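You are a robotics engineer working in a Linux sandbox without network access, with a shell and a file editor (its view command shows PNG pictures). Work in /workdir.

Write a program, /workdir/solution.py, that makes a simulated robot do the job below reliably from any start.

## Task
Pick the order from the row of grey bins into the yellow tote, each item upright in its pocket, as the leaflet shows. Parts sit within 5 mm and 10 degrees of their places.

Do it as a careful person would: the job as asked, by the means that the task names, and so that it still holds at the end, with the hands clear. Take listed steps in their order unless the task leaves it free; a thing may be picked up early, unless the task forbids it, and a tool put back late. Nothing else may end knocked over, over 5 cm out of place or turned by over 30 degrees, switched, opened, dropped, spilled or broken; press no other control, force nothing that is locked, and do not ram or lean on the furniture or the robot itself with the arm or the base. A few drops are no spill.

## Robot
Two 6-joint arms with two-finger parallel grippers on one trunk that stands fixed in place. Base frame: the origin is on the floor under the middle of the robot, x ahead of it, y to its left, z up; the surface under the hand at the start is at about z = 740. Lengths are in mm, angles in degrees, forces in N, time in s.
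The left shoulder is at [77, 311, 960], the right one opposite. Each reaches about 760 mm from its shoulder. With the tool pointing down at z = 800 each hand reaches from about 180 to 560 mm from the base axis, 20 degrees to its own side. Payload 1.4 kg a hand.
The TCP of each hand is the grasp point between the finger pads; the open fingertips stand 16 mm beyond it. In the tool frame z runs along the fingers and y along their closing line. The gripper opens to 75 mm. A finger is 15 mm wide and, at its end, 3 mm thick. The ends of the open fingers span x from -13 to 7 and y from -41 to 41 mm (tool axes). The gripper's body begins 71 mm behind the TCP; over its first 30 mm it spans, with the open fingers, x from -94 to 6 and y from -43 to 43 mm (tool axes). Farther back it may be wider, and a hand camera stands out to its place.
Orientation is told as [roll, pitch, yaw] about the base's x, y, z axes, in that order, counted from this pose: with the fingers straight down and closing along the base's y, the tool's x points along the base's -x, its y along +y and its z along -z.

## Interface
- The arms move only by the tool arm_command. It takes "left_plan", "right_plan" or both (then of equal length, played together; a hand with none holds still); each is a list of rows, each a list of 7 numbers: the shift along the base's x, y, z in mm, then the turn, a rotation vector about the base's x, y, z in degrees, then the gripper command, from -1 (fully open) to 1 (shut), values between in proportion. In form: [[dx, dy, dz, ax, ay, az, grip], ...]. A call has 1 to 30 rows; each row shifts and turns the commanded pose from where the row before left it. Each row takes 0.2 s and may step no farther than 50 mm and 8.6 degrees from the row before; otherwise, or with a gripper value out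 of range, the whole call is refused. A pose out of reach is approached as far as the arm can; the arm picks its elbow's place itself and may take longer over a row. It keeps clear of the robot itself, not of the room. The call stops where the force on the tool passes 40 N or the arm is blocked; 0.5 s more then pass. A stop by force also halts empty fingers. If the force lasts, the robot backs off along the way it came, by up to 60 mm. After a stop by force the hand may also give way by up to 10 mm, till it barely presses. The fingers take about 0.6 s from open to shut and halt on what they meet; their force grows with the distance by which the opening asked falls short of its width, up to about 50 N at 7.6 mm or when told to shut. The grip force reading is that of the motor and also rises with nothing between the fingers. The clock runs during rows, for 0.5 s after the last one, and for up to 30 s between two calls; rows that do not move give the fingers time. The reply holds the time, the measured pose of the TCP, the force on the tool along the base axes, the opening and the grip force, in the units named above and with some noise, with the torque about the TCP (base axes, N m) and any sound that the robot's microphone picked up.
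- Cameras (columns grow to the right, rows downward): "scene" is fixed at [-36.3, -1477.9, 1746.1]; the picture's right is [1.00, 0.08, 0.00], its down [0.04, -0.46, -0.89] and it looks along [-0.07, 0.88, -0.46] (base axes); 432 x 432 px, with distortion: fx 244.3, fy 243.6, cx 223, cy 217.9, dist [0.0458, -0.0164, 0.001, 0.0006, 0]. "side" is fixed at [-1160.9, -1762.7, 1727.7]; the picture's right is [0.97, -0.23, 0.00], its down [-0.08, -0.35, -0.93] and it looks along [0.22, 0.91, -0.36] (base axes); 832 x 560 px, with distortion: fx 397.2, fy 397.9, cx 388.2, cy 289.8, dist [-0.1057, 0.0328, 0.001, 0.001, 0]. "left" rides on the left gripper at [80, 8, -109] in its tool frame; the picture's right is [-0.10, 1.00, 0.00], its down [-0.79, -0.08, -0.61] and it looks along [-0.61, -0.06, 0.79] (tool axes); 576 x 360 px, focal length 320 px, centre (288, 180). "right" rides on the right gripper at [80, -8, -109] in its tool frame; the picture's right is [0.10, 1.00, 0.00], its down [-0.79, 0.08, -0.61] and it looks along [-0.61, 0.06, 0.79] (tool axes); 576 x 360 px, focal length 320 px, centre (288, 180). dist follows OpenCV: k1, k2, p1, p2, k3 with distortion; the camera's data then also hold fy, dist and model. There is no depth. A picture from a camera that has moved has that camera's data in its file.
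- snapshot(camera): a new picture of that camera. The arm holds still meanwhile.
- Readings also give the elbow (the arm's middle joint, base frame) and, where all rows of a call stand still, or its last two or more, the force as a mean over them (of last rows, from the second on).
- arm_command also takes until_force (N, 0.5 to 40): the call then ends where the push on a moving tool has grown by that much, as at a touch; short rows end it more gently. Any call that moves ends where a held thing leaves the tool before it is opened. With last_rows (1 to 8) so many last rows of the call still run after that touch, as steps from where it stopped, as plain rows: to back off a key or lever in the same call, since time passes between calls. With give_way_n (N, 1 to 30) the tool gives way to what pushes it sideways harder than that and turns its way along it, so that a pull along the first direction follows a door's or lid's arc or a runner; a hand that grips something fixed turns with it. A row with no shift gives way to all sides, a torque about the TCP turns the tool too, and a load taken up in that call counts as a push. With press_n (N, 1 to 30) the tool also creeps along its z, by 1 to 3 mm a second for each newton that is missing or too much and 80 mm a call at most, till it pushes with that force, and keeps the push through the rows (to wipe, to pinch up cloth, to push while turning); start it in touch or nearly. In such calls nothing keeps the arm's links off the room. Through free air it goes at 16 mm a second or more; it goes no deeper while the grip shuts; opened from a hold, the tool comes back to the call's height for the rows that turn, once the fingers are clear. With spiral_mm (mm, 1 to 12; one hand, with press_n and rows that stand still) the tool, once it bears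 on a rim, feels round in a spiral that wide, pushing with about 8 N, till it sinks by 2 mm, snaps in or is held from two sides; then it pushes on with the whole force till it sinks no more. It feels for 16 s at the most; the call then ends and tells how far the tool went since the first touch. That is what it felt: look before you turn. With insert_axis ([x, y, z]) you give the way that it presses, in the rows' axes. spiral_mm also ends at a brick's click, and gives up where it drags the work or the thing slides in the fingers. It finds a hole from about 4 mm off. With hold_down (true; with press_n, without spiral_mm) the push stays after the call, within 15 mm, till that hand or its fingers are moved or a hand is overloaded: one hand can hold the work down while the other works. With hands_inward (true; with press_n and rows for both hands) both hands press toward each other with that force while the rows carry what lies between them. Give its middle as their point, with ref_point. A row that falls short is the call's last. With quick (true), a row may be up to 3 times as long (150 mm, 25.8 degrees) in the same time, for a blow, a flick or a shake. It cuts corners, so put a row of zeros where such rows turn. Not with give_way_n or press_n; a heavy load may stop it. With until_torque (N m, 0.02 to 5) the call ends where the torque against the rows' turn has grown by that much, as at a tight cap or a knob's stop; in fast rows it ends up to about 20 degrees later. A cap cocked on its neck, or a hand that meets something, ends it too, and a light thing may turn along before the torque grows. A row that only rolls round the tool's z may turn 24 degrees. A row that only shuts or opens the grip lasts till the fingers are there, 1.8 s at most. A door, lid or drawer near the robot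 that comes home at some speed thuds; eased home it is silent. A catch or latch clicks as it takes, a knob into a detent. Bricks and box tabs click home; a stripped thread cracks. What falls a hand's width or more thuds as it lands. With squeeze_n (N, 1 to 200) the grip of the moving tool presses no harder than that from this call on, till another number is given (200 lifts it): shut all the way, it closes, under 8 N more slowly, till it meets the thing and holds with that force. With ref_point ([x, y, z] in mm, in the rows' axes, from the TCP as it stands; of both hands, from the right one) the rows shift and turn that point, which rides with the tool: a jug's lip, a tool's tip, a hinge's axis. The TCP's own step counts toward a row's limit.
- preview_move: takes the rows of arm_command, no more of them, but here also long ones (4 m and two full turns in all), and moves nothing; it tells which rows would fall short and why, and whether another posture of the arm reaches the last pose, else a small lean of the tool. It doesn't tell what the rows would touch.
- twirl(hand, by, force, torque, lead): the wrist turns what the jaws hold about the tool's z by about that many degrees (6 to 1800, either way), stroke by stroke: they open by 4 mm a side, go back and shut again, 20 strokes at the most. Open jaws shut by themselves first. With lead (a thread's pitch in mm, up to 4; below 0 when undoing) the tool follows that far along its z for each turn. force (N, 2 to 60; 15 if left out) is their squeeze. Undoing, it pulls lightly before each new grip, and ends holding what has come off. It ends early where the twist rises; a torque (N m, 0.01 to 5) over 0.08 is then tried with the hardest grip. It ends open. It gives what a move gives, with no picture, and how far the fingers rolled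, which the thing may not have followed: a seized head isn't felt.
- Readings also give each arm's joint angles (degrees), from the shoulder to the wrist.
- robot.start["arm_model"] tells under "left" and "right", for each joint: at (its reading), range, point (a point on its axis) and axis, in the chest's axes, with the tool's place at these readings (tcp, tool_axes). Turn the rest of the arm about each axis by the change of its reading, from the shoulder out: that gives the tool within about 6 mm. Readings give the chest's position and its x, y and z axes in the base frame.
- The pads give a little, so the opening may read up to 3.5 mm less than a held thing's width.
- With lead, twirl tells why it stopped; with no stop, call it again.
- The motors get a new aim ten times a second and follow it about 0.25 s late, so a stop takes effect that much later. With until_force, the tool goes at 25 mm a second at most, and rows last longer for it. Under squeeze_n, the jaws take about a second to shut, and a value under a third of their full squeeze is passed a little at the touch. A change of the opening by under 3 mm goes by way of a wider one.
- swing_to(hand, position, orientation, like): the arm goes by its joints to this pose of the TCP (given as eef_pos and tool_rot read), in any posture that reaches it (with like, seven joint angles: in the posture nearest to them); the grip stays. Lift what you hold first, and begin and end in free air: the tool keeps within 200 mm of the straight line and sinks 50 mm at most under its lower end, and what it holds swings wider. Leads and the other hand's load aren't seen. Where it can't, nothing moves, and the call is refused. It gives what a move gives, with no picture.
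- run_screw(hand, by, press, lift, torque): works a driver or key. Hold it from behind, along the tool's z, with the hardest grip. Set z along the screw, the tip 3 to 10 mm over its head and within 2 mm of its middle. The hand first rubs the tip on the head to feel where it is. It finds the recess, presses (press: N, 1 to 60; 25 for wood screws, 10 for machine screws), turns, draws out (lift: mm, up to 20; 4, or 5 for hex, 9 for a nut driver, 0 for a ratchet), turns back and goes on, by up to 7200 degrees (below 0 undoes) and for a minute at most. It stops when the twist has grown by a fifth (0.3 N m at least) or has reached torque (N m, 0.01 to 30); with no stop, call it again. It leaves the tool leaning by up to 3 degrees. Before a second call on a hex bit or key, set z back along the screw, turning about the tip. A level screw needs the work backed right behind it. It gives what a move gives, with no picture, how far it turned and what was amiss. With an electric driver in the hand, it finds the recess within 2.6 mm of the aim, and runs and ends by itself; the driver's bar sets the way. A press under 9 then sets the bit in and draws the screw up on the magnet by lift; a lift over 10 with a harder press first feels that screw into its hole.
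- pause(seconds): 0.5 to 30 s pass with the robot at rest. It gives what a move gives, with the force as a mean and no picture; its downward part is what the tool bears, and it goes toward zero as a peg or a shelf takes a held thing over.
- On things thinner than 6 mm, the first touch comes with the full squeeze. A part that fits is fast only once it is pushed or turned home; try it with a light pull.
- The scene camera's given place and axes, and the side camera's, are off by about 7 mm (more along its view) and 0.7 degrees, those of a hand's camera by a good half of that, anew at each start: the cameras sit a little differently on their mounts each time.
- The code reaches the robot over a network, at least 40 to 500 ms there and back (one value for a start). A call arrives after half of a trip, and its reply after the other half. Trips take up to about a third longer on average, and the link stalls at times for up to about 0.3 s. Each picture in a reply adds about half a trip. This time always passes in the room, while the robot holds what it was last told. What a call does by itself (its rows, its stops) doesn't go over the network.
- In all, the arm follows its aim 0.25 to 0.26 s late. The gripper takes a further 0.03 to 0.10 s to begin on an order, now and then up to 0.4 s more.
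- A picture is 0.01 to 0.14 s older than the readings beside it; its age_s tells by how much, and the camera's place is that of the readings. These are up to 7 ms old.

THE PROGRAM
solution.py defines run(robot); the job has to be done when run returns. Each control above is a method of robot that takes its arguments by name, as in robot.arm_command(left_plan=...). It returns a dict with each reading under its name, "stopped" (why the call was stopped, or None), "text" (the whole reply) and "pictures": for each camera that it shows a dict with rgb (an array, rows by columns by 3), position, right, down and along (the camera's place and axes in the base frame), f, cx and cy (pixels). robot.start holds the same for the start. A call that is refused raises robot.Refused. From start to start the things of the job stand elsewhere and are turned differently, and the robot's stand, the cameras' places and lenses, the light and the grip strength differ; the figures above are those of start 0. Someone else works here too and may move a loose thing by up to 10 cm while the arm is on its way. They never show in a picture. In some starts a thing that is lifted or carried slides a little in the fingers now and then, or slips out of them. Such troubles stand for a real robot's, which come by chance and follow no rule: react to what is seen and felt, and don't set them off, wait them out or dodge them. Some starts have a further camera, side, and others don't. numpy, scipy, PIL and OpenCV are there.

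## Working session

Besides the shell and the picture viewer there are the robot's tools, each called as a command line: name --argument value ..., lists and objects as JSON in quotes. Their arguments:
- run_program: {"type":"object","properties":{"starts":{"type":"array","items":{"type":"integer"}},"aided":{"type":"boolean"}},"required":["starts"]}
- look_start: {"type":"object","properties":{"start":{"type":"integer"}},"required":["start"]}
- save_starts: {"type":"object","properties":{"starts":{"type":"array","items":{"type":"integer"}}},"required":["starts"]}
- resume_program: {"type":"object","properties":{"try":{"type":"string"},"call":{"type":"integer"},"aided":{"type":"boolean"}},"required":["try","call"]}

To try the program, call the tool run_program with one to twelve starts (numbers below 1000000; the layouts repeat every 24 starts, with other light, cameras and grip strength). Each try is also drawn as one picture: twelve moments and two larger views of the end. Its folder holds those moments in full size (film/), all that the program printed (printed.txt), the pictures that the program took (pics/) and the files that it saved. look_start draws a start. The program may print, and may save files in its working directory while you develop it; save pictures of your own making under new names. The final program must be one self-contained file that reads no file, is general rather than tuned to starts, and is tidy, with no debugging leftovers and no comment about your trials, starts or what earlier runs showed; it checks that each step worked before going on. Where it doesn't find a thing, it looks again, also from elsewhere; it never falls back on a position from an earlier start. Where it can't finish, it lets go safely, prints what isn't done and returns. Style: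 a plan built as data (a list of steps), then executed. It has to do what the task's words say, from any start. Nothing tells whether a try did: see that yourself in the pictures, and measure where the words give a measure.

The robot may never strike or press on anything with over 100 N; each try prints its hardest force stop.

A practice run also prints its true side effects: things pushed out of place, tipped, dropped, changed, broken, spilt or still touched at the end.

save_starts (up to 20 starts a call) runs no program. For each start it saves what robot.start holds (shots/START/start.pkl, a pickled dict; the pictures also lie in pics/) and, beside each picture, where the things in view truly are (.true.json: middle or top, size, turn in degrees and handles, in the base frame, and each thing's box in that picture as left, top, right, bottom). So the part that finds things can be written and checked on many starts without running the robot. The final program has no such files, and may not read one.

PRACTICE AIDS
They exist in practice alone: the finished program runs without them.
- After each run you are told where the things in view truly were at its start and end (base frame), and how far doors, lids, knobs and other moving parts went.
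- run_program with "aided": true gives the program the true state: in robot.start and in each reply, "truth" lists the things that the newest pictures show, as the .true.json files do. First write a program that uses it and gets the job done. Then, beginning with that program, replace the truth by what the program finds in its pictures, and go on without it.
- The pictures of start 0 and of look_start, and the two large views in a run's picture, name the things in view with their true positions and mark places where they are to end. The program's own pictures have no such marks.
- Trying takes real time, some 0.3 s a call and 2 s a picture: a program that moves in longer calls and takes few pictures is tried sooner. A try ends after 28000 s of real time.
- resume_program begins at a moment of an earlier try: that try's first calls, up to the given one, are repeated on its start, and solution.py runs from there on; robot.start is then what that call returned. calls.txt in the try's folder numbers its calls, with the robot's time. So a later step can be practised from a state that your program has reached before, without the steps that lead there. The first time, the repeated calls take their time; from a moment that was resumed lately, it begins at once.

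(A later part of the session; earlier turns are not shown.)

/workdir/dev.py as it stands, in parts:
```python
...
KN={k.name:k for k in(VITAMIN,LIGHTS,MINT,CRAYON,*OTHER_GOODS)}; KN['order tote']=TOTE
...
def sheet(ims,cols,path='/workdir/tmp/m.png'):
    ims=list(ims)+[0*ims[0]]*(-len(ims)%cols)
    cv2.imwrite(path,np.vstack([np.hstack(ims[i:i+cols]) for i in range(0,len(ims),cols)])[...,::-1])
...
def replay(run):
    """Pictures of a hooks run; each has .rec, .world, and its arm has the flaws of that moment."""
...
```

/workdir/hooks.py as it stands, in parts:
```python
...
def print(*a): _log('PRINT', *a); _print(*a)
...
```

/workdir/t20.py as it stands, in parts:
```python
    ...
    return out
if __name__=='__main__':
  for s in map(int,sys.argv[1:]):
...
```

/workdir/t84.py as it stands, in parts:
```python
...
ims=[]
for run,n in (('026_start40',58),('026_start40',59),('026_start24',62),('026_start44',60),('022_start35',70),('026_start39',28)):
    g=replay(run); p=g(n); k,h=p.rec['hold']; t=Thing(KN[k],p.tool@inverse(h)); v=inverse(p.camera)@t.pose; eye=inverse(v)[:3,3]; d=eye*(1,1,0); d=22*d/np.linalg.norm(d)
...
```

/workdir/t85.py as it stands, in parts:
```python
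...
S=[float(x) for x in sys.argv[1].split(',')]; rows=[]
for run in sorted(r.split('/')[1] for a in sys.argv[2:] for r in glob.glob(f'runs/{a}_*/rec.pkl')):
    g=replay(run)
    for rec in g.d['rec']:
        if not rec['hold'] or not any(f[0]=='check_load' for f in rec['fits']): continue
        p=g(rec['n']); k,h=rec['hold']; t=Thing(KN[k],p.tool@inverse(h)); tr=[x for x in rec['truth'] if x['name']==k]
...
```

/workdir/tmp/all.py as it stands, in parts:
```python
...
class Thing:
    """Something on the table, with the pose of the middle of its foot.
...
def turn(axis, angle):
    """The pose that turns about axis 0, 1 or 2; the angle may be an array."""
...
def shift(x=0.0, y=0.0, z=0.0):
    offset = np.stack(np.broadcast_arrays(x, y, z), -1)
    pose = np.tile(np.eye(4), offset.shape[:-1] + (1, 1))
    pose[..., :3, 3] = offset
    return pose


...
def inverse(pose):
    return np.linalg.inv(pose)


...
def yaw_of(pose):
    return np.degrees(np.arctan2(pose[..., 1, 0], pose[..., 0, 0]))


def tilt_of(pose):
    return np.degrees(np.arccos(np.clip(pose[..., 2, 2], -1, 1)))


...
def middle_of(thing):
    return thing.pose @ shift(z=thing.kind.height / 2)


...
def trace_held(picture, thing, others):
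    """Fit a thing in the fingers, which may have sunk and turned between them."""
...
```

View /workdir/tmp/m.png

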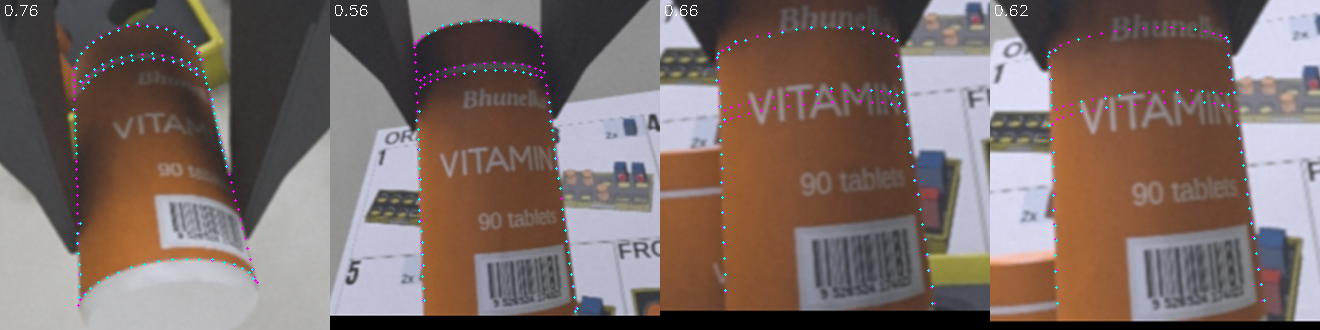

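```bash
cd /workdir && cat > t89.py <<'E'
# colour maps under variants
import dev
from dev import *
def wb(rgb,black):
    image = cv2.GaussianBlur(rgb.astype(np.float32), (0, 0), 0.6)
    s = image[::4, ::4].reshape(-1, 3)
    if black:
        dark=np.median(s[s.sum(1)<=np.quantile(s.sum(1),.08)],0); image=image-dark; s=s-dark
    s = s[s.sum(1) > 120]; white = np.ones(3, np.float32)
    for limit in (0.35, 0.15, 0.08):
        grey = s[np.ptp(s / white, axis=1) < limit * (s / white).max(1)]
        if len(grey) > 50: white = np.median(grey / grey.mean(1, keepdims=True), 0)
    return np.maximum(image / white+(dark.mean() if black else 0),0)
def tint(rgb, kind, slack):
    hue, tolerance = np.radians(kind.hue, dtype=np.float32)
    a = rgb[..., 0] - (rgb[..., 1] + rgb[..., 2]) / 2; b = (rgb[..., 1] - rgb[..., 2]) * 0.866
    along, across = a * np.cos(hue) + b * np.sin(hue), abs(b * np.cos(hue) - a * np.sin(hue))
    return np.maximum(along - 4 * np.maximum(across - np.tan(tolerance) * abs(along) - slack, 0), 0)
if __name__=='__main__':
    ims=[]
    for run,n in (('026_start40',59),('026_start24',62),('026_start44',60),('022_start35',70),('026_start39',28),('028_start65',60)):
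        g=replay(run); col=[]
        for black,slack in((0,0),(0,5),(1,2.5)):
            dev.white_balanced=lambda r:wb(r,black); p=g(n); k,h=p.rec['hold']; T_=tint(p.rgb,KN[k],slack)
            col.append(np.repeat(np.clip(np.sqrt(T_)*45,0,255).astype('u1')[...,None],3,2)[::-1,::-1][90:290,170:390])
        ims.append(np.vstack([np.clip(p.rgb*2,0,255).astype('u1')[::-1,::-1][90:290,170:390]]+col))
    sheet(ims,6)
E
python3 t89.py
```

```text
(no output)
```

View /workdir/tmp/m.png

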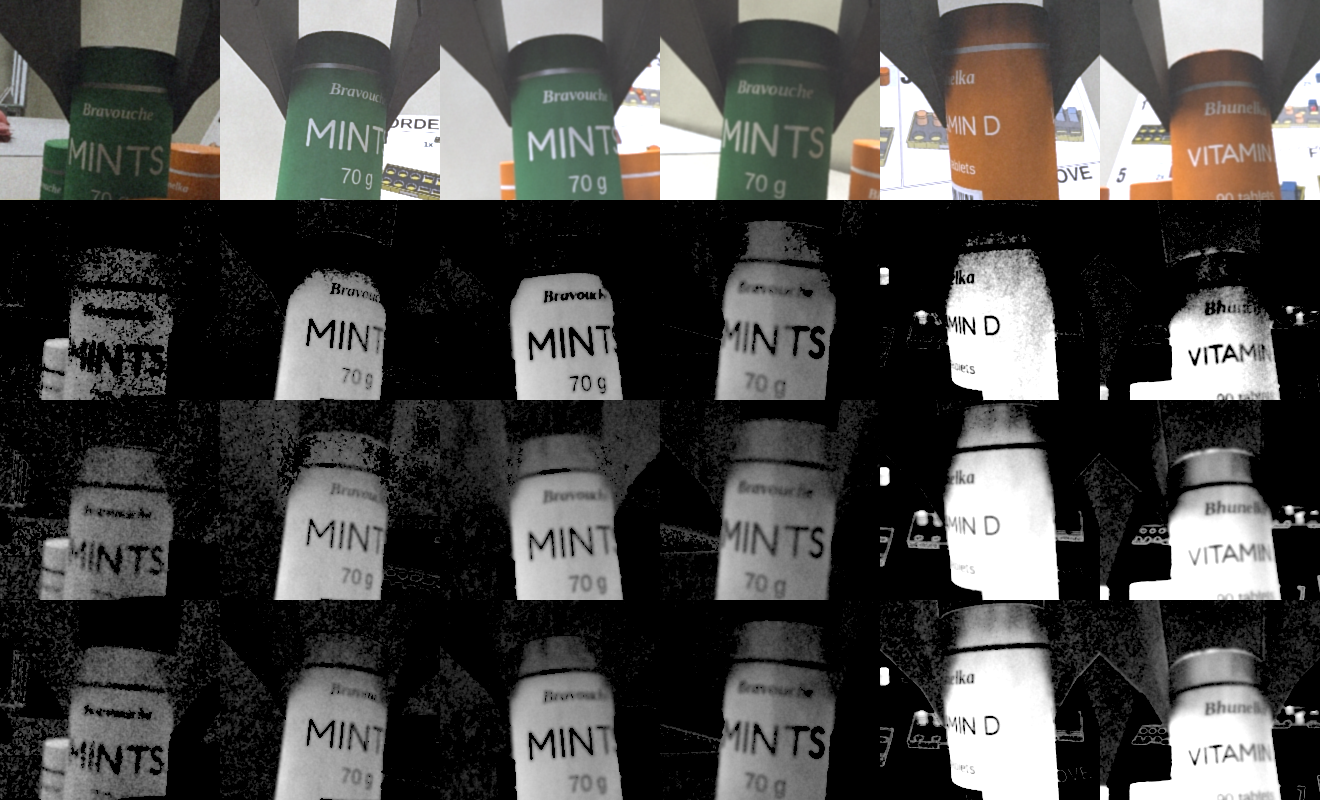

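```bash
cd /workdir && cat > t90.py <<'E'
# in-hand robustness: variant (black,slack); unperturbed and with a simulated slide
import dev,t89
from dev import *
if sys.argv[1]!='src':
    black,slack=map(float,sys.argv[1].split(',')); dev.white_balanced=lambda r:t89.wb(r,black); dev.tint_of=lambda r,k:t89.tint(r,k,slack)
rows=[]; rng=np.random.default_rng(0)
for run in sorted(r.split('/')[1] for a in sys.argv[2:] for r in glob.glob(f'runs/{a}_*/rec.pkl')):
    g=replay(run)
    for rec in g.d['rec']:
        if not rec['hold'] or not any(f[0]=='check_load' for f in rec['fits']): continue
        p=g(rec['n']); k,h=rec['hold']; t=Thing(KN[k],p.tool@inverse(h)); tr=[x for x in rec['truth'] if x['name']==k]
        if not tr: continue
        tr=min(tr,key=lambda x:np.linalg.norm(np.array(x['centre'])-middle_of(t)[:3,3])); F=turn(2,yaw_of(p.tool@turn(1,180)))[:3,:3]
        if np.linalg.norm(np.array(tr['centre'])-middle_of(t)[:3,3])>30: continue
        e=lambda f:(f.match,*((middle_of(Thing(t.kind,f.pose))[:3,3]-tr['centre'])@F),tilt_of(f.pose)-tr['tilt'])
        f=trace_held(p,t,p.world); o=[e(f)]; a,d=rng.choice([-1,1])*rng.uniform(0,18),rng.uniform(5,14)
        if rec['n']%3==0:
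            tool=p.tool; P=shift(z=d)@tool@turn(1,a)@inverse(tool)@t.pose; o.append(e(trace_held(p,Thing(t.kind,P),p.world)))
        rows.append((run,rec['n'],k,o))
np.set_printoptions(precision=2)
bad=lambda o:np.linalg.norm(o[1:4])>8 or abs(o[4])>5
for k in sorted({r[2] for r in rows}):
    a=np.array([r[3][0] for r in rows if r[2]==k]); b=[r[3][1] for r in rows if r[2]==k and len(r[3])>1]
    print(k[:5],len(a),'match',np.quantile(a[:,0],[0,.05,.25,.5]),'mean',a[:,1:].mean(0),'rms',np.sqrt((a[:,1:]**2).mean(0)),'bad',sum(map(bad,a)),'| slides',len(b),'bad',sum(map(bad,b)),'low',sum(x[0]<.5 for x in b))
for r in rows:
    for i,o in enumerate(r[3]):
        if bad(o) or o[0]<.5: print('  ',r[0],r[1],r[2][:4],'slide'*i,np.array(o))
E
(python3 t90.py 0,0 026 027 028 > tmp/a.txt & python3 t90.py 1,2.5 026 027 028 > tmp/b.txt; wait); cat tmp/a.txt tmp/b.txt
```

```text
crayo 95 match [0.58 0.67 0.84 0.93] mean [0.3  0.72 0.03 0.16] rms [1.16 1.84 1.24 0.75] bad 0 | slides 29 bad 0 low 0
fairy 95 match [0.66 0.74 0.84 0.89] mean [ 0.94  0.29 -0.05  0.38] rms [1.59 1.64 1.33 1.15] bad 0 | slides 31 bad 0 low 0
mint  134 match [0.45 0.56 0.69 0.75] mean [0.46 0.46 0.29 0.52] rms [2.4  1.63 1.42 1.58] bad 1 | slides 47 bad 0 low 2
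vitam 124 match [0.38 0.58 0.73 0.81] mean [ 0.24 -0.56 -0.04  0.29] rms [1.82 1.48 3.95 0.76] bad 4 | slides 41 bad 1 low 1
   026_start24 62 mint  [ 0.45 -1.62 -2.41  0.89  2.01]
   026_start24 63 mint  [ 0.46  0.7  -1.44  0.07  1.86]
   026_start24 63 mint slide [ 0.46  0.7  -1.45  0.06  1.88]
   026_start39 28 vita  [ 0.45  0.77 -1.45 -1.03  0.18]
   026_start40 59 mint  [ 0.49  5.92  4.36 -3.6  13.98]
   026_start44 60 mint slide [ 0.48 -2.35  1.67 -0.71  1.11]
   027_start53 28 vita  [ 0.78  7.82 -2.43  2.56 -0.74]
   027_start56 30 vita  [ 0.44  1.11 -0.61  0.26  0.28]
   027_start56 30 vita slide [ 0.44  1.06 -0.6   0.27  0.36]
   027_start65 32 vita  [ 0.38  2.11 -3.35  0.44  1.03]
   028_start65 60 vita  [  0.66  -0.58  -0.1  -26.59   3.18]
   028_start65 60 vita slide [  0.62  -0.15  -0.06 -24.12   0.7 ]
   028_start65 61 vita  [  0.63   0.37  -0.47 -23.11  -0.19]
   028_start65 62 vita  [  0.62   0.57   0.15 -23.52  -1.6 ]
crayo 95 match [0.62 0.8  0.9  0.94] mean [ 0.21  0.72 -0.03  0.09] rms [1.23 1.85 1.22 0.63] bad 0 | slides 29 bad 0 low 0
fairy 95 match [0.63 0.68 0.78 0.84] mean [0.71 0.37 0.02 0.47] rms [1.65 1.69 1.44 1.22] bad 0 | slides 31 bad 0 low 0
mint  134 match [0.37 0.54 0.67 0.73] mean [0.43 0.44 0.24 0.25] rms [2.42 1.61 1.49 0.91] bad 1 | slides 47 bad 1 low 2
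vitam 124 match [0.55 0.72 0.78 0.84] mean [-0.02 -0.56  0.67  0.38] rms [1.75 1.48 1.16 0.73] bad 1 | slides 41 bad 0 low 0
   026_start24 57 mint  [ 0.68  9.27  1.37 -7.48  3.28]
   026_start24 57 mint slide [ 0.68  9.35  1.42 -7.58  3.35]
   026_start24 62 mint  [ 0.48 -0.64 -2.25  0.76  2.12]
   026_start24 63 mint  [ 0.41  0.33 -1.53  0.32  3.05]
   026_start24 63 mint slide [ 0.41  0.31 -1.53  0.32  3.09]
   026_start40 59 mint  [ 0.37  1.99  3.74  0.69 -0.24]
   026_start44 60 mint slide [ 0.46 -1.49  1.56 -0.9   0.79]
   026_start44 73 mint  [ 0.48 -0.8  -1.46  2.53 -1.16]
   027_start53 28 vita  [ 0.8   7.19 -2.39  2.94 -0.22]
```

```bash
cd /workdir && ls && wc -l src/*.py && cat build.sh
```

```text
__pycache__
build.sh
dev.py
ed.py
exp1.py
exp2.py
exp3.py
exp4.py
exp_fall.py
exp_head.py
exp_one.py
fall.sh
hooks.py
judge.py
kin.py
lg.sh
lint.py
mkexp.py
montage.py
moved.py
old
pics
pics.py
runs
shots
solution.py
src
start0
t1.py
t10.py
t11.py
t12.py
t13.py
t14.py
t15.py
t16.py
t2.py
t20.py
t21.py
t22.py
t23.py
t24.py
t25.py
t26.py
t27.py
t28.py
t3.py
t30.py
t31.py
t32.py
t33.py
t34.py
t35.py
t36.py
t37.py
t38.py
t39.py
t4.py
t40.py
t41.py
t42.py
t43.py
t44.py
t45.py
t46.py
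t47.py
t48.py
t49.py
t5.py
t50.py
t51.py
t52.py
t53.py
t54.py
t55.py
t56.py
t57.py
t58.py
t59.py
t59b.py
t59c.py
t6.py
t60.py
t61.py
t62.py
t63.py
t64.py
t7.py
t70.py
t71.py
t72.py
t73.py
t74.py
t75.py
t76.py
t77.py
t78.py
t79.py
t8.py
t80.py
t81.py
t82.py
t83.py
t84.py
t85.py
t86.py
t87.py
t88.py
t89.py
t90.py
tmp
trk.py
vis.py
x1.py
x2.py
  241 src/a_base.py
  254 src/b_arm.py
  630 src/c_see.py
  167 src/d_plan.py
  601 src/e_job.py
 1893 total
#!/bin/bash
# build.sh -> clean solution.py ; build.sh dev -> with logging hooks
cd /workdir; cat src/[a-z]_*.py > solution.py
[ "$1" = dev ] && cat hooks.py >> solution.py
python3 -m py_compile solution.py && wc -l solution.py
```

```bash
cd /workdir && cat src/a_base.py src/b_arm.py
```

```text
"""Pick an order from the grey bins into the pockets of the yellow tote.

The hand cameras are calibrated on the tote, the table is surveyed, and a list of steps that
follows the leaflet is carried out. Every grasp and every release is planned against a model of
what stands on the table, aimed with a fresh picture and checked afterwards.

Lengths are in mm and angles in degrees. A pose is a 4 x 4 matrix. Poses are true poses in the
base frame unless they are called "read", which is what the motors tell and are told.
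"""
from collections import namedtuple
from dataclasses import dataclass
from itertools import cycle

import cv2
import numpy as np
from scipy import ndimage
from scipy.optimize import least_squares, linear_sum_assignment
from scipy.spatial.transform import Rotation, Slerp

# ---------------------------------------------------------------------------------------------
# The job
# ---------------------------------------------------------------------------------------------

# Half the footprint, the height, the hue with its tolerance, and the heights that have this hue.
Kind = namedtuple("Kind", "name half height round hue bands", defaults=(None, None))

CAN_BANDS = ((5, 70.2), (72.5, 86))
VITAMIN = Kind("vitamin jar", (22, 22), 86, True, (27, 6), CAN_BANDS)
LIGHTS = Kind("fairy light box", (22, 22), 90, False, (214, 12), ((1, 54), (74.3, 90)))
MINT = Kind("mint tin", (22, 22), 86, True, (148, 33), CAN_BANDS)
CRAYON = Kind("crayon box", (26, 14), 92, False, (4, 8), ((2, 55.9), (76.1, 92)))
ZINC = Kind("zinc jar", (22, 22), 86, True, (266, 15), CAN_BANDS)
LIQUORICE = Kind("liquorice tin", (22, 22), 86, True)
BULB = Kind("bulb box", (21, 21), 78, False)
CHALK = Kind("chalk box", (25, 13), 84, False, (45, 6), ((1, 50.5), (69.3, 84)))
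BIN = Kind("bin", (97, 72), 65, False)
TOTE = Kind("tote", (179.1, 92.9), 43.4, False, (57, 9))
FINGER = Kind("finger", None, None, False)
OTHER_GOODS = (ZINC, LIQUORICE, BULB, CHALK)

# The leaflet's steps in their order: the goods, and their pockets as (column, row). Columns
# count from the tote's middle toward the box pockets, row 1 is the one with the square pockets.
LEAFLET = (
    (VITAMIN, ((-2, 1), (-1, 1), (0, -1))),
    (LIGHTS, ((1, 1), (2, 1))),
    (MINT, ((-2, -1), (-1, -1), (0, 1))),
    (CRAYON, ((1, -1), (2, -1))),
)
ORDERED_GOODS = tuple(kind for kind, _ in LEAFLET)
POCKETS = {pocket: kind for kind, pockets in LEAFLET for pocket in pockets}

TABLE = 740.0
BIN_FLOOR = 4.0                 # heights are above the table
BIN_WALL = 7.0
POCKET_PITCH = (69.0, 43.0)
POCKET_PLAY = 1.8
POCKET_FLOOR = 6.2
FOAM_TOP = 34.1
CHAMFER = 3.1
TOTE_INSIDE = (172.6, 85.95)


class Failure(Exception):
    """A step did not work."""


@dataclass(eq=False)
class Thing:
    """Something on the table, with the pose of the middle of its foot.

    A thing counts as fallen unless it stands on the table, in a bin or in its pocket.
    """
    kind: Kind
    pose: np.ndarray
    pocket: tuple = None
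    fallen: bool = False

    @property
    def xy(self):
        return self.pose[:2, 3]

    @property
    def yaw(self):
        return yaw_of(self.pose)


# ---------------------------------------------------------------------------------------------
# Geometry
# ---------------------------------------------------------------------------------------------

def turn(axis, angle):
    """The pose that turns about axis 0, 1 or 2; the angle may be an array."""
    angle = np.radians(angle)
    pose = np.tile(np.eye(4), np.shape(angle) + (1, 1))
    i, j = (axis + 1) % 3, (axis + 2) % 3
    pose[..., i, i] = pose[..., j, j] = np.cos(angle)
    pose[..., j, i] = np.sin(angle)
    pose[..., i, j] = -np.sin(angle)
    return pose


def shift(x=0.0, y=0.0, z=0.0):
    offset = np.stack(np.broadcast_arrays(x, y, z), -1)
    pose = np.tile(np.eye(4), offset.shape[:-1] + (1, 1))
    pose[..., :3, 3] = offset
    return pose


def nudge(six):
    """The pose made of a shift and a rotation vector."""
    pose = np.eye(4)
    pose[:3, 3] = six[:3]
    pose[:3, :3] = cv2.Rodrigues(np.radians(np.asarray(six[3:6], float)))[0]
    return pose


def six_of(pose):
    return np.concatenate([pose[..., :3, 3],
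                           Rotation.from_matrix(pose[..., :3, :3]).as_rotvec(degrees=True)], -1)


def inverse(pose):
    return np.linalg.inv(pose)


def carry(pose, points):
    return points @ np.swapaxes(pose[..., :3, :3], -1, -2) + pose[..., None, :3, 3]


def yaw_of(pose):
    return np.degrees(np.arctan2(pose[..., 1, 0], pose[..., 0, 0]))


def tilt_of(pose):
    return np.degrees(np.arccos(np.clip(pose[..., 2, 2], -1, 1)))


def apart(pose, other):
    return np.linalg.norm(pose[:3, 3] - other[:3, 3])


def wrap(angle, period=360.0):
    return (angle + period / 2) % period - period / 2


def standing(x, y, z, yaw):
    return shift(x, y, z) @ turn(2, yaw)


def at_height(pose, z):
    return shift(z=z - pose[2, 3]) @ pose


def tool_pose(x, y, z, heading, lean):
    """The fingers close level and lean from straight down toward the heading."""
    return standing(x, y, z, heading) @ turn(1, 180.0 - np.asarray(lean))


def middle_of(thing):
    return thing.pose @ shift(z=thing.kind.height / 2)


def period_of(kind):
    """The least turn about its own axis that leaves a thing's shape as it is; fine steps if round."""
    return 10.0 if kind.round else 90.0 if kind.half[0] == kind.half[1] else 180.0


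def outline_distance(kind, points):
    """Signed distance of points, given in a thing's own frame, from its outline."""
    if kind.round:
        return np.hypot(points[..., 0], points[..., 1]) - kind.half[0]
    return box_distance(abs(points[..., 0]) - kind.half[0], abs(points[..., 1]) - kind.half[1])


def box_distance(a, b):
    return np.hypot(np.maximum(a, 0), np.maximum(b, 0)) + np.minimum(np.maximum(a, b), 0)


def solid_distance(thing, points):
    """Signed distance of points from a thing; bins and the tote are hollow."""
    local = (points - thing.pose[:3, 3]) @ thing.pose[:3, :3]
    side, height = outline_distance(thing.kind, local), local[..., 2]
    above = height - thing.kind.height
    if thing.kind not in (BIN, TOTE):
        return box_distance(side, np.maximum(above, -height))
    rim = box_distance(abs(side + BIN_WALL / 2) - BIN_WALL / 2, above)
    return np.minimum(rim, box_distance(side, height - (FOAM_TOP if thing.kind is TOTE else BIN_FLOOR)))


def pocket_pose(tote_pose, pocket):
    return tote_pose @ shift(pocket[0] * POCKET_PITCH[0], pocket[1] * POCKET_PITCH[1], POCKET_FLOOR)


# ---------------------------------------------------------------------------------------------
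# The arm's model. Joints: heading, shoulder, elbow, wrist pitch, wrist side, roll.
# ---------------------------------------------------------------------------------------------

SHOULDER_OUT, UPPER_ARM, FOREARM, ELBOW_BEND = 20.0, 264.0, 252.25, 13.76
WRIST, HAND, CRANK = 74.0, 166.3, 44.0
JOINT_LOW = np.array([-120.0, -88.0, 30.0, -88.0, -88.0, -118.0])
JOINT_HIGH = np.array([120.0, 118.0, 175.0, 88.0, 88.0, 118.0])
FULL_OPENING = 75.0

# A finger in the tool frame: the x of its front and back edge, and its thickness, along z.
FINGER_Z = (16, 8, 0, -12, -21, -30, -42, -53)
FINGER_FRONT = 7.0
FINGER_BACK = (-12, -20, -28, -35, -41, -47, -57, -85)
FINGER_THICKNESS = (2.5, 3.5, 4.5, 6.5, 10, 14, 18.5, 23)
# Likewise for the outline of its end, as it shows in the hand's camera: z, back edge, thickness.
FINGER_OUTLINE = ((-30, -40.0, 12.9), (-12, -28.7, 5.7), (0, -21.3, 3.6), (8, -14.9, 2.2), (16, -7.5, 0.3))
FINGER_PAD = 0.7


def forward_kinematics(q):
    """The tool's pose, from the point where the first joint's axis is at shoulder height."""
    heading, shoulder, elbow, pitch, side, roll = np.moveaxis(q, -1, 0)
    return (turn(2, heading) @ shift(SHOULDER_OUT) @ turn(1, shoulder) @ shift(z=UPPER_ARM)
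            @ turn(1, elbow - ELBOW_BEND) @ shift(z=FOREARM) @ turn(1, pitch + ELBOW_BEND)
            @ shift(z=WRIST) @ turn(0, -side) @ turn(2, roll) @ shift(CRANK, 0, HAND))


def inverse_kinematics(pose):
    """The joints for a pose; beyond reach the elbow reads less than straight."""
    x, z = pose[..., :3, 0], pose[..., :3, 2]
    wrist = pose[..., :3, 3] - HAND * z - CRANK * x
    heading = np.arctan2(wrist[..., 1], wrist[..., 0])
    out = np.stack([np.cos(heading), np.sin(heading), 0 * heading], -1)
    side = np.arcsin(np.clip(z[..., 1] * out[..., 0] - z[..., 0] * out[..., 1], -1, 1))
    slope = np.arctan2((z * out).sum(-1), z[..., 2]) % (2 * np.pi)
    far = (wrist * out).sum(-1) - SHOULDER_OUT - WRIST * np.sin(slope)
    high = wrist[..., 2] - WRIST * np.cos(slope)
    cosine = (far ** 2 + high ** 2 - UPPER_ARM ** 2 - FOREARM ** 2) / (2 * UPPER_ARM * FOREARM)
    bend = np.arccos(np.clip(cosine, -1, 1))
    shoulder = np.arctan2(far, high) - np.arctan2(FOREARM * np.sin(bend),
                                                  UPPER_ARM + FOREARM * np.cos(bend))
    level = np.cos(slope)[..., None] * out - np.sin(slope)[..., None] * np.array([0, 0, 1.0])
    roll = np.arctan2((x * np.cross(z, level)).sum(-1), (x * level).sum(-1))
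    q = np.degrees(np.stack([heading, shoulder, bend, slope - shoulder - bend, side, roll], -1))
    q[..., 2] += ELBOW_BEND - 100 * np.maximum(cosine - 1, 0)
    q[..., 3] -= ELBOW_BEND
    return q


def gravity_torques(q):
    """What the arm's own weight puts on the shoulder, elbow, wrist pitch and wrist side, in N m."""
    _, shoulder, elbow, pitch, side, _ = np.moveaxis(np.radians(q), -1, 0)
    slope = shoulder + elbow + pitch
    at_pitch = np.sin(slope) * (0.94 + 0.45 * np.cos(side))
    at_elbow = at_pitch + 5.1 * np.sin(shoulder + elbow - np.radians(ELBOW_BEND))
    return np.stack([at_elbow + 8.4 * np.sin(shoulder), at_elbow, at_pitch,
                     -0.45 * np.cos(slope) * np.sin(side)], -1)


# The right arm's joints where the readings are adjusted to tell the TCP's place truly.
ADJUSTED_AT = np.array([5.0, 35.0, 63.0, 82.0, 0.0, 0.0])
# How the true arm differs from its readings, as expected values and their spreads.
OFFSETS, SAG, FOOT, MOUNT = slice(0, 6), slice(6, 10), slice(10, 16), slice(16, 22)
FLAWS_EXPECTED = np.array([0, 0, 0, 0, 0, 0, 0.05, 0.1, 0.5, 0.8,
                           0, 0, 0, 0, -0.9, 0, 0, 0, 0, 0, 0, 0])
FLAWS_SPREAD = np.array([1, 1.5, 1.5, 3, 2, 3.5, 0.05, 0.25, 0.25, 0.8,
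                         2, 2, 1.5, 0.3, 0.5, 0.1, 2.5, 2.5, 5, 0.4, 0.4, 0.4])

ROW_SHIFT, ROW_TURN, MOST_ROWS = 40.0, 7.0, 30
ROW_STRETCH = 0.07              # a nearly straight elbow strays from its reading unless it goes slowly
CARRY_HEIGHT = 942.0            # of the TCP, with a load clear of everything on the table
SQUEEZE = 30.0
TOUCHES = (10.0, 15.0, 21.0)    # the pushes that count as a touch, tried in turn
SHARES = np.linspace(0, 1, 49)  # how a path is sampled

# The robot's stand and an arm's foot, with the room that the robot keeps from them.
STAND = Thing(Kind("stand", (181, 431), 876, False), np.eye(4))
ARM_FOOT = Kind("arm foot", (82, 82), 1000, True)


def camera_pose(data):
    pose = shift(*data["position"])
    axes = np.array([data["right"], data["down"], data["along"]], float).T
    pose[:3, :3] = Rotation.from_matrix(axes).as_matrix()
    return pose


def steps_between(reads):
    """The shifts and turns that lead from each of these poses to the next."""
    turns = reads[1:, :3, :3] @ np.swapaxes(reads[:-1, :3, :3], 1, 2)
    return np.hstack([np.diff(reads[:, :3, 3], axis=0), Rotation.from_matrix(turns).as_rotvec(degrees=True)])


def play(arms, paths, **options):
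    """Lead arms along paths of read poses, together; gives the reason if the robot stopped."""
    steps = np.array([steps_between(path) for path in paths])
    sizes = (np.linalg.norm(steps.reshape(len(paths), -1, 2, 3), axis=3) / (ROW_SHIFT, ROW_TURN)).max((0, 2))
    for arm, path in zip(arms, paths):
        bends = np.clip(arm.read_joints(path)[:, 2] - ELBOW_BEND, 14.0, 90.0)
        sizes = np.maximum(sizes, abs(np.diff(1 / np.sin(np.radians(bends)))) / ROW_STRETCH)
    effort = np.concatenate([[0.0], np.cumsum(sizes + 1e-6)])
    marks = np.linspace(0, effort[-1], int(effort[-1]) + 2)
    plans = {}
    for arm, path in zip(arms, paths):
        reads = shift(*(np.interp(marks, effort, values) for values in path[:, :3, 3].T))
        reads[:, :3, :3] = Slerp(effort, Rotation.from_matrix(path[:, :3, :3]))(marks).as_matrix()
        plans[f"{arm.name}_plan"] = [[*row, arm.grip] for row in steps_between(reads).tolist() + [[0.0] * 6]]
    for first in range(0, len(marks), MOST_ROWS):
        reply = arms[0].robot.arm_command(**{name: rows[first:first + MOST_ROWS] for name, rows in plans.items()},
                                          **options)
        for arm in arms:
            arm.reply = reply
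        if reply["stopped"]:
            return reply["stopped"]
    return None


class Arm:
    """One arm with its gripper and its camera, moved in true poses."""

    def __init__(self, robot, name):
        self.robot, self.name = robot, name
        self.side = 1 if name == "left" else -1
        self.base = shift(60.0, 300.0 * self.side, 960.0)
        self.flaws = FLAWS_EXPECTED.copy()
        self.reply = robot.start
        self.mount = inverse(self.read_pose()) @ camera_pose(robot.start["pictures"][name])
        self.opening = FULL_OPENING
        self.load = None
        self.keep_out = 0.0
        self.misgivings = []            # tool poses at which something went wrong
        self.first_picture = Picture(self, robot.start["pictures"][name])

    def reading(self, name):
        return self.reply[f"{self.name}_{name}"]

    def read_pose(self):
        roll, pitch, yaw = self.reading("tool_rot")
        return (shift(*self.reading("eef_pos")) @ turn(2, yaw) @ turn(1, pitch) @ turn(0, roll)
                @ turn(1, 180.0))

    def read_joints(self, read_pose):
        return inverse_kinematics(inverse(self.base) @ read_pose)

    @staticmethod
    def joint_errors(q, flaws):
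        errors = flaws[OFFSETS] + np.zeros_like(q)
        errors[..., 1:5] += flaws[SAG] * gravity_torques(q)
        return errors

    def foot(self, flaws):
        """Where an arm with these flaws seems to be mounted."""
        q, tilt = ADJUSTED_AT * (-self.side, 1, 1, 1, 1, 1), nudge(flaws[FOOT])
        read, true = forward_kinematics(np.array([q, q + self.joint_errors(q, flaws)]))
        return self.base @ shift(*(read - tilt @ true + tilt)[:3, 3]) @ tilt

    def tool_at(self, q, flaws=None):
        flaws = self.flaws if flaws is None else flaws
        return self.foot(flaws) @ forward_kinematics(q + self.joint_errors(q, flaws))

    def camera_at(self, q, flaws=None):
        flaws = self.flaws if flaws is None else flaws
        return self.tool_at(q, flaws) @ self.mount @ nudge(flaws[MOUNT])

    def joints_for(self, pose):
        """What the joints have to read for the tool to be at this pose."""
        true = inverse_kinematics(inverse(self.foot(self.flaws)) @ pose)
        return true - self.joint_errors(true - self.flaws[OFFSETS], self.flaws)

    def elbow_room(self, pose, q):
        """How much straighter the elbow may get, both as it reads and as it truly is."""
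        return np.minimum(q[..., 2], inverse_kinematics(inverse(self.base) @ pose)[..., 2]) - JOINT_LOW[2]

    def joint_room(self, pose):
        """How far the joints are from their limits at this pose; below 0 it is out of reach."""
        q = self.joints_for(pose)
        return np.minimum(np.minimum(q - JOINT_LOW, JOINT_HIGH - q).min(-1), self.elbow_room(pose, q))

    def body_room(self, poses):
        """How much closer the robot would let the hand come to its own body."""
        reads = self.base @ forward_kinematics(self.joints_for(poses))
        points = carry(reads, np.array([(88, 9 * self.side, -120), (-4, 58, -61), (-4, -58, -61), (0, 0, 10)]))
        parts = (STAND, Thing(ARM_FOOT, at_height(self.base, 0.0)))
        return np.min([solid_distance(part, points) for part in parts], (0, -1)) - self.keep_out

    def bearing(self, xy):
        """The heading and the distance of a place, from the first joint's axis."""
        x, y = np.moveaxis(xy - self.base[:2, 3], -1, 0)
        return np.degrees(np.arctan2(y, x)), np.hypot(x, y)

    def polar_pose(self, heading, distance, z, lean, twist=0.0):
        x, y = (self.base @ turn(2, heading) @ shift(distance))[:2, 3]
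        return tool_pose(x, y, z, heading + twist, lean)

    @property
    def pose(self):
        return self.tool_at(self.read_joints(self.read_pose()))

    @property
    def grip(self):
        return 1 - 2 * self.opening / FULL_OPENING

    def reachable(self, poses):
        """The poses, each leaned outward as little as it takes to be within reach.

        They lean about the foot of the load, which so keeps to its way.
        """
        pivots = (poses @ inverse(self.load.hold) if self.load else poses)[:, None, :3, 3]
        frames = standing(*np.moveaxis(pivots, -1, 0), self.bearing(pivots[..., :2])[0])
        leaned = frames @ turn(1, -np.arange(0.0, 30.0, 0.5)) @ inverse(frames) @ poses[:, None]
        q = self.joints_for(leaned)
        room = np.minimum(self.elbow_room(leaned, q), JOINT_HIGH[3] - q[..., 3])
        margins = np.interp(poses[:, None, 2, 3], (CARRY_HEIGHT - 70, CARRY_HEIGHT - 10), (0.5, 7.0))
        return leaned[np.arange(len(poses)), np.minimum(room, margins).argmax(1)]

    def path_through(self, poses):
        reads = self.base @ forward_kinematics(self.joints_for(self.reachable(poses)))
        reads[0] = self.read_pose()
        return reads

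    def line(self, goal):
        start = self.pose
        turned = Rotation.from_matrix(start[:3, :3].T @ goal[:3, :3]).as_rotvec()
        poses = shift(*np.outer(goal[:3, 3] - start[:3, 3], SHARES)) @ start
        poses[:, :3, :3] = start[:3, :3] @ Rotation.from_rotvec(np.outer(SHARES, turned)).as_matrix()
        return self.path_through(poses)

    def arc(self, goal):
        """A path by the joints, which never sinks below the straight line."""
        start, end = self.read_joints(self.read_pose()), self.joints_for(self.reachable(goal[None])[0])
        poses = self.tool_at(start + np.outer(SHARES, end - start))
        heights = poses[:, 2, 3]
        poses[:, 2, 3] = np.maximum(heights, heights[0] + SHARES * (heights[-1] - heights[0]))
        return self.path_through(poses)

    def follow(self, path, **options):
        stopped = play([self], [path], **options)
        if "the robot's body" in self.reply["text"]:
            self.keep_out += 4.0
        if self.load and self.reading("width") < 0.5 * self.load.width:
            self.load, dropped = None, self.load
            raise Failure(f"the {dropped.thing.kind.name} slipped out of the fingers")
        return stopped

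    def go(self, path):
        stopped = self.follow(path)
        if stopped or apart(self.read_pose(), path[-1]) > 35:
            raise Failure(f"the {self.name} arm did not arrive ({stopped or 'it fell short'})")

    def feel_to(self, goal):
        """Go straight to a pose, slowly and no farther than a touch; gives the distance left.

        The joints' friction can feel like a touch, so a stop is tried with a firmer push.
        """
        for touch in TOUCHES:
            if not self.follow(self.line(goal), until_force=touch) or apart(self.pose, goal) < 3.0:
                break
        return apart(self.pose, goal)

    def settle(self, goal, within=0.8):
        """Go straight to a pose, and make up for what the soft joints stay behind."""
        for _ in range(4):
            miss = six_of(inverse(goal) @ self.pose)
            if np.linalg.norm(miss[:3]) < within and np.linalg.norm(miss[3:]) < within / 2:
                return
            self.go(self.line(goal))

    def rise(self):
        """Straight up; an arm that has been pressing on something stays low at the first go."""
        for _ in range(2):
            if self.pose[2, 3] < CARRY_HEIGHT - 15:
                self.go(self.line(at_height(self.pose, CARRY_HEIGHT)))

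    def travel(self, goal):
        """Up, across and down to a pose."""
        self.rise()
        self.go(self.arc(at_height(goal, max(goal[2, 3], CARRY_HEIGHT))))
        if goal[2, 3] < CARRY_HEIGHT:
            self.go(self.line(goal))

    def set_fingers(self, opening):
        self.opening = float(opening)
        rows = [[0.0] * 6 + [self.grip]] * 3
        self.reply = self.robot.arm_command(**{f"{self.name}_plan": rows}, squeeze_n=SQUEEZE)

    def look(self):
        """A picture; one that is taken as a joint slips is off, so two in a row have to agree."""
        shots = []
        while len(shots) < 2 or (len(shots) < 10 and not alike(shots[-2]["rgb"], shots[-1]["rgb"])):
            shots.append(self.robot.snapshot(camera=self.name)["pictures"][self.name])
        return Picture(self, {**shots[-1], "rgb": np.mean([shot["rgb"] for shot in shots[-2:]], 0)})

    def view_of(self, place, twist=0.0, least_lean=0.0):
        """A pose from which the camera looks down on a place as steeply as the arm can."""
        heading, distance = self.bearing(place[:2])
        z, leans = CARRY_HEIGHT + 3, np.arange(least_lean, 60.0, 2.0)
        cameras = tool_pose(0.0, 0.0, z, 0.0, leans) @ self.mount
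        ahead = cameras[:, 0, 3] + (cameras[:, 2, 3] - place[2]) * np.tan(np.radians(leans + 24))
        poses = np.array([self.polar_pose(heading, max(distance - gap, 200.0), z, lean, twist)
                          for gap, lean in zip(ahead, leans)])
        return poses[np.minimum(self.joint_room(poses), 10.0).argmax()]
```

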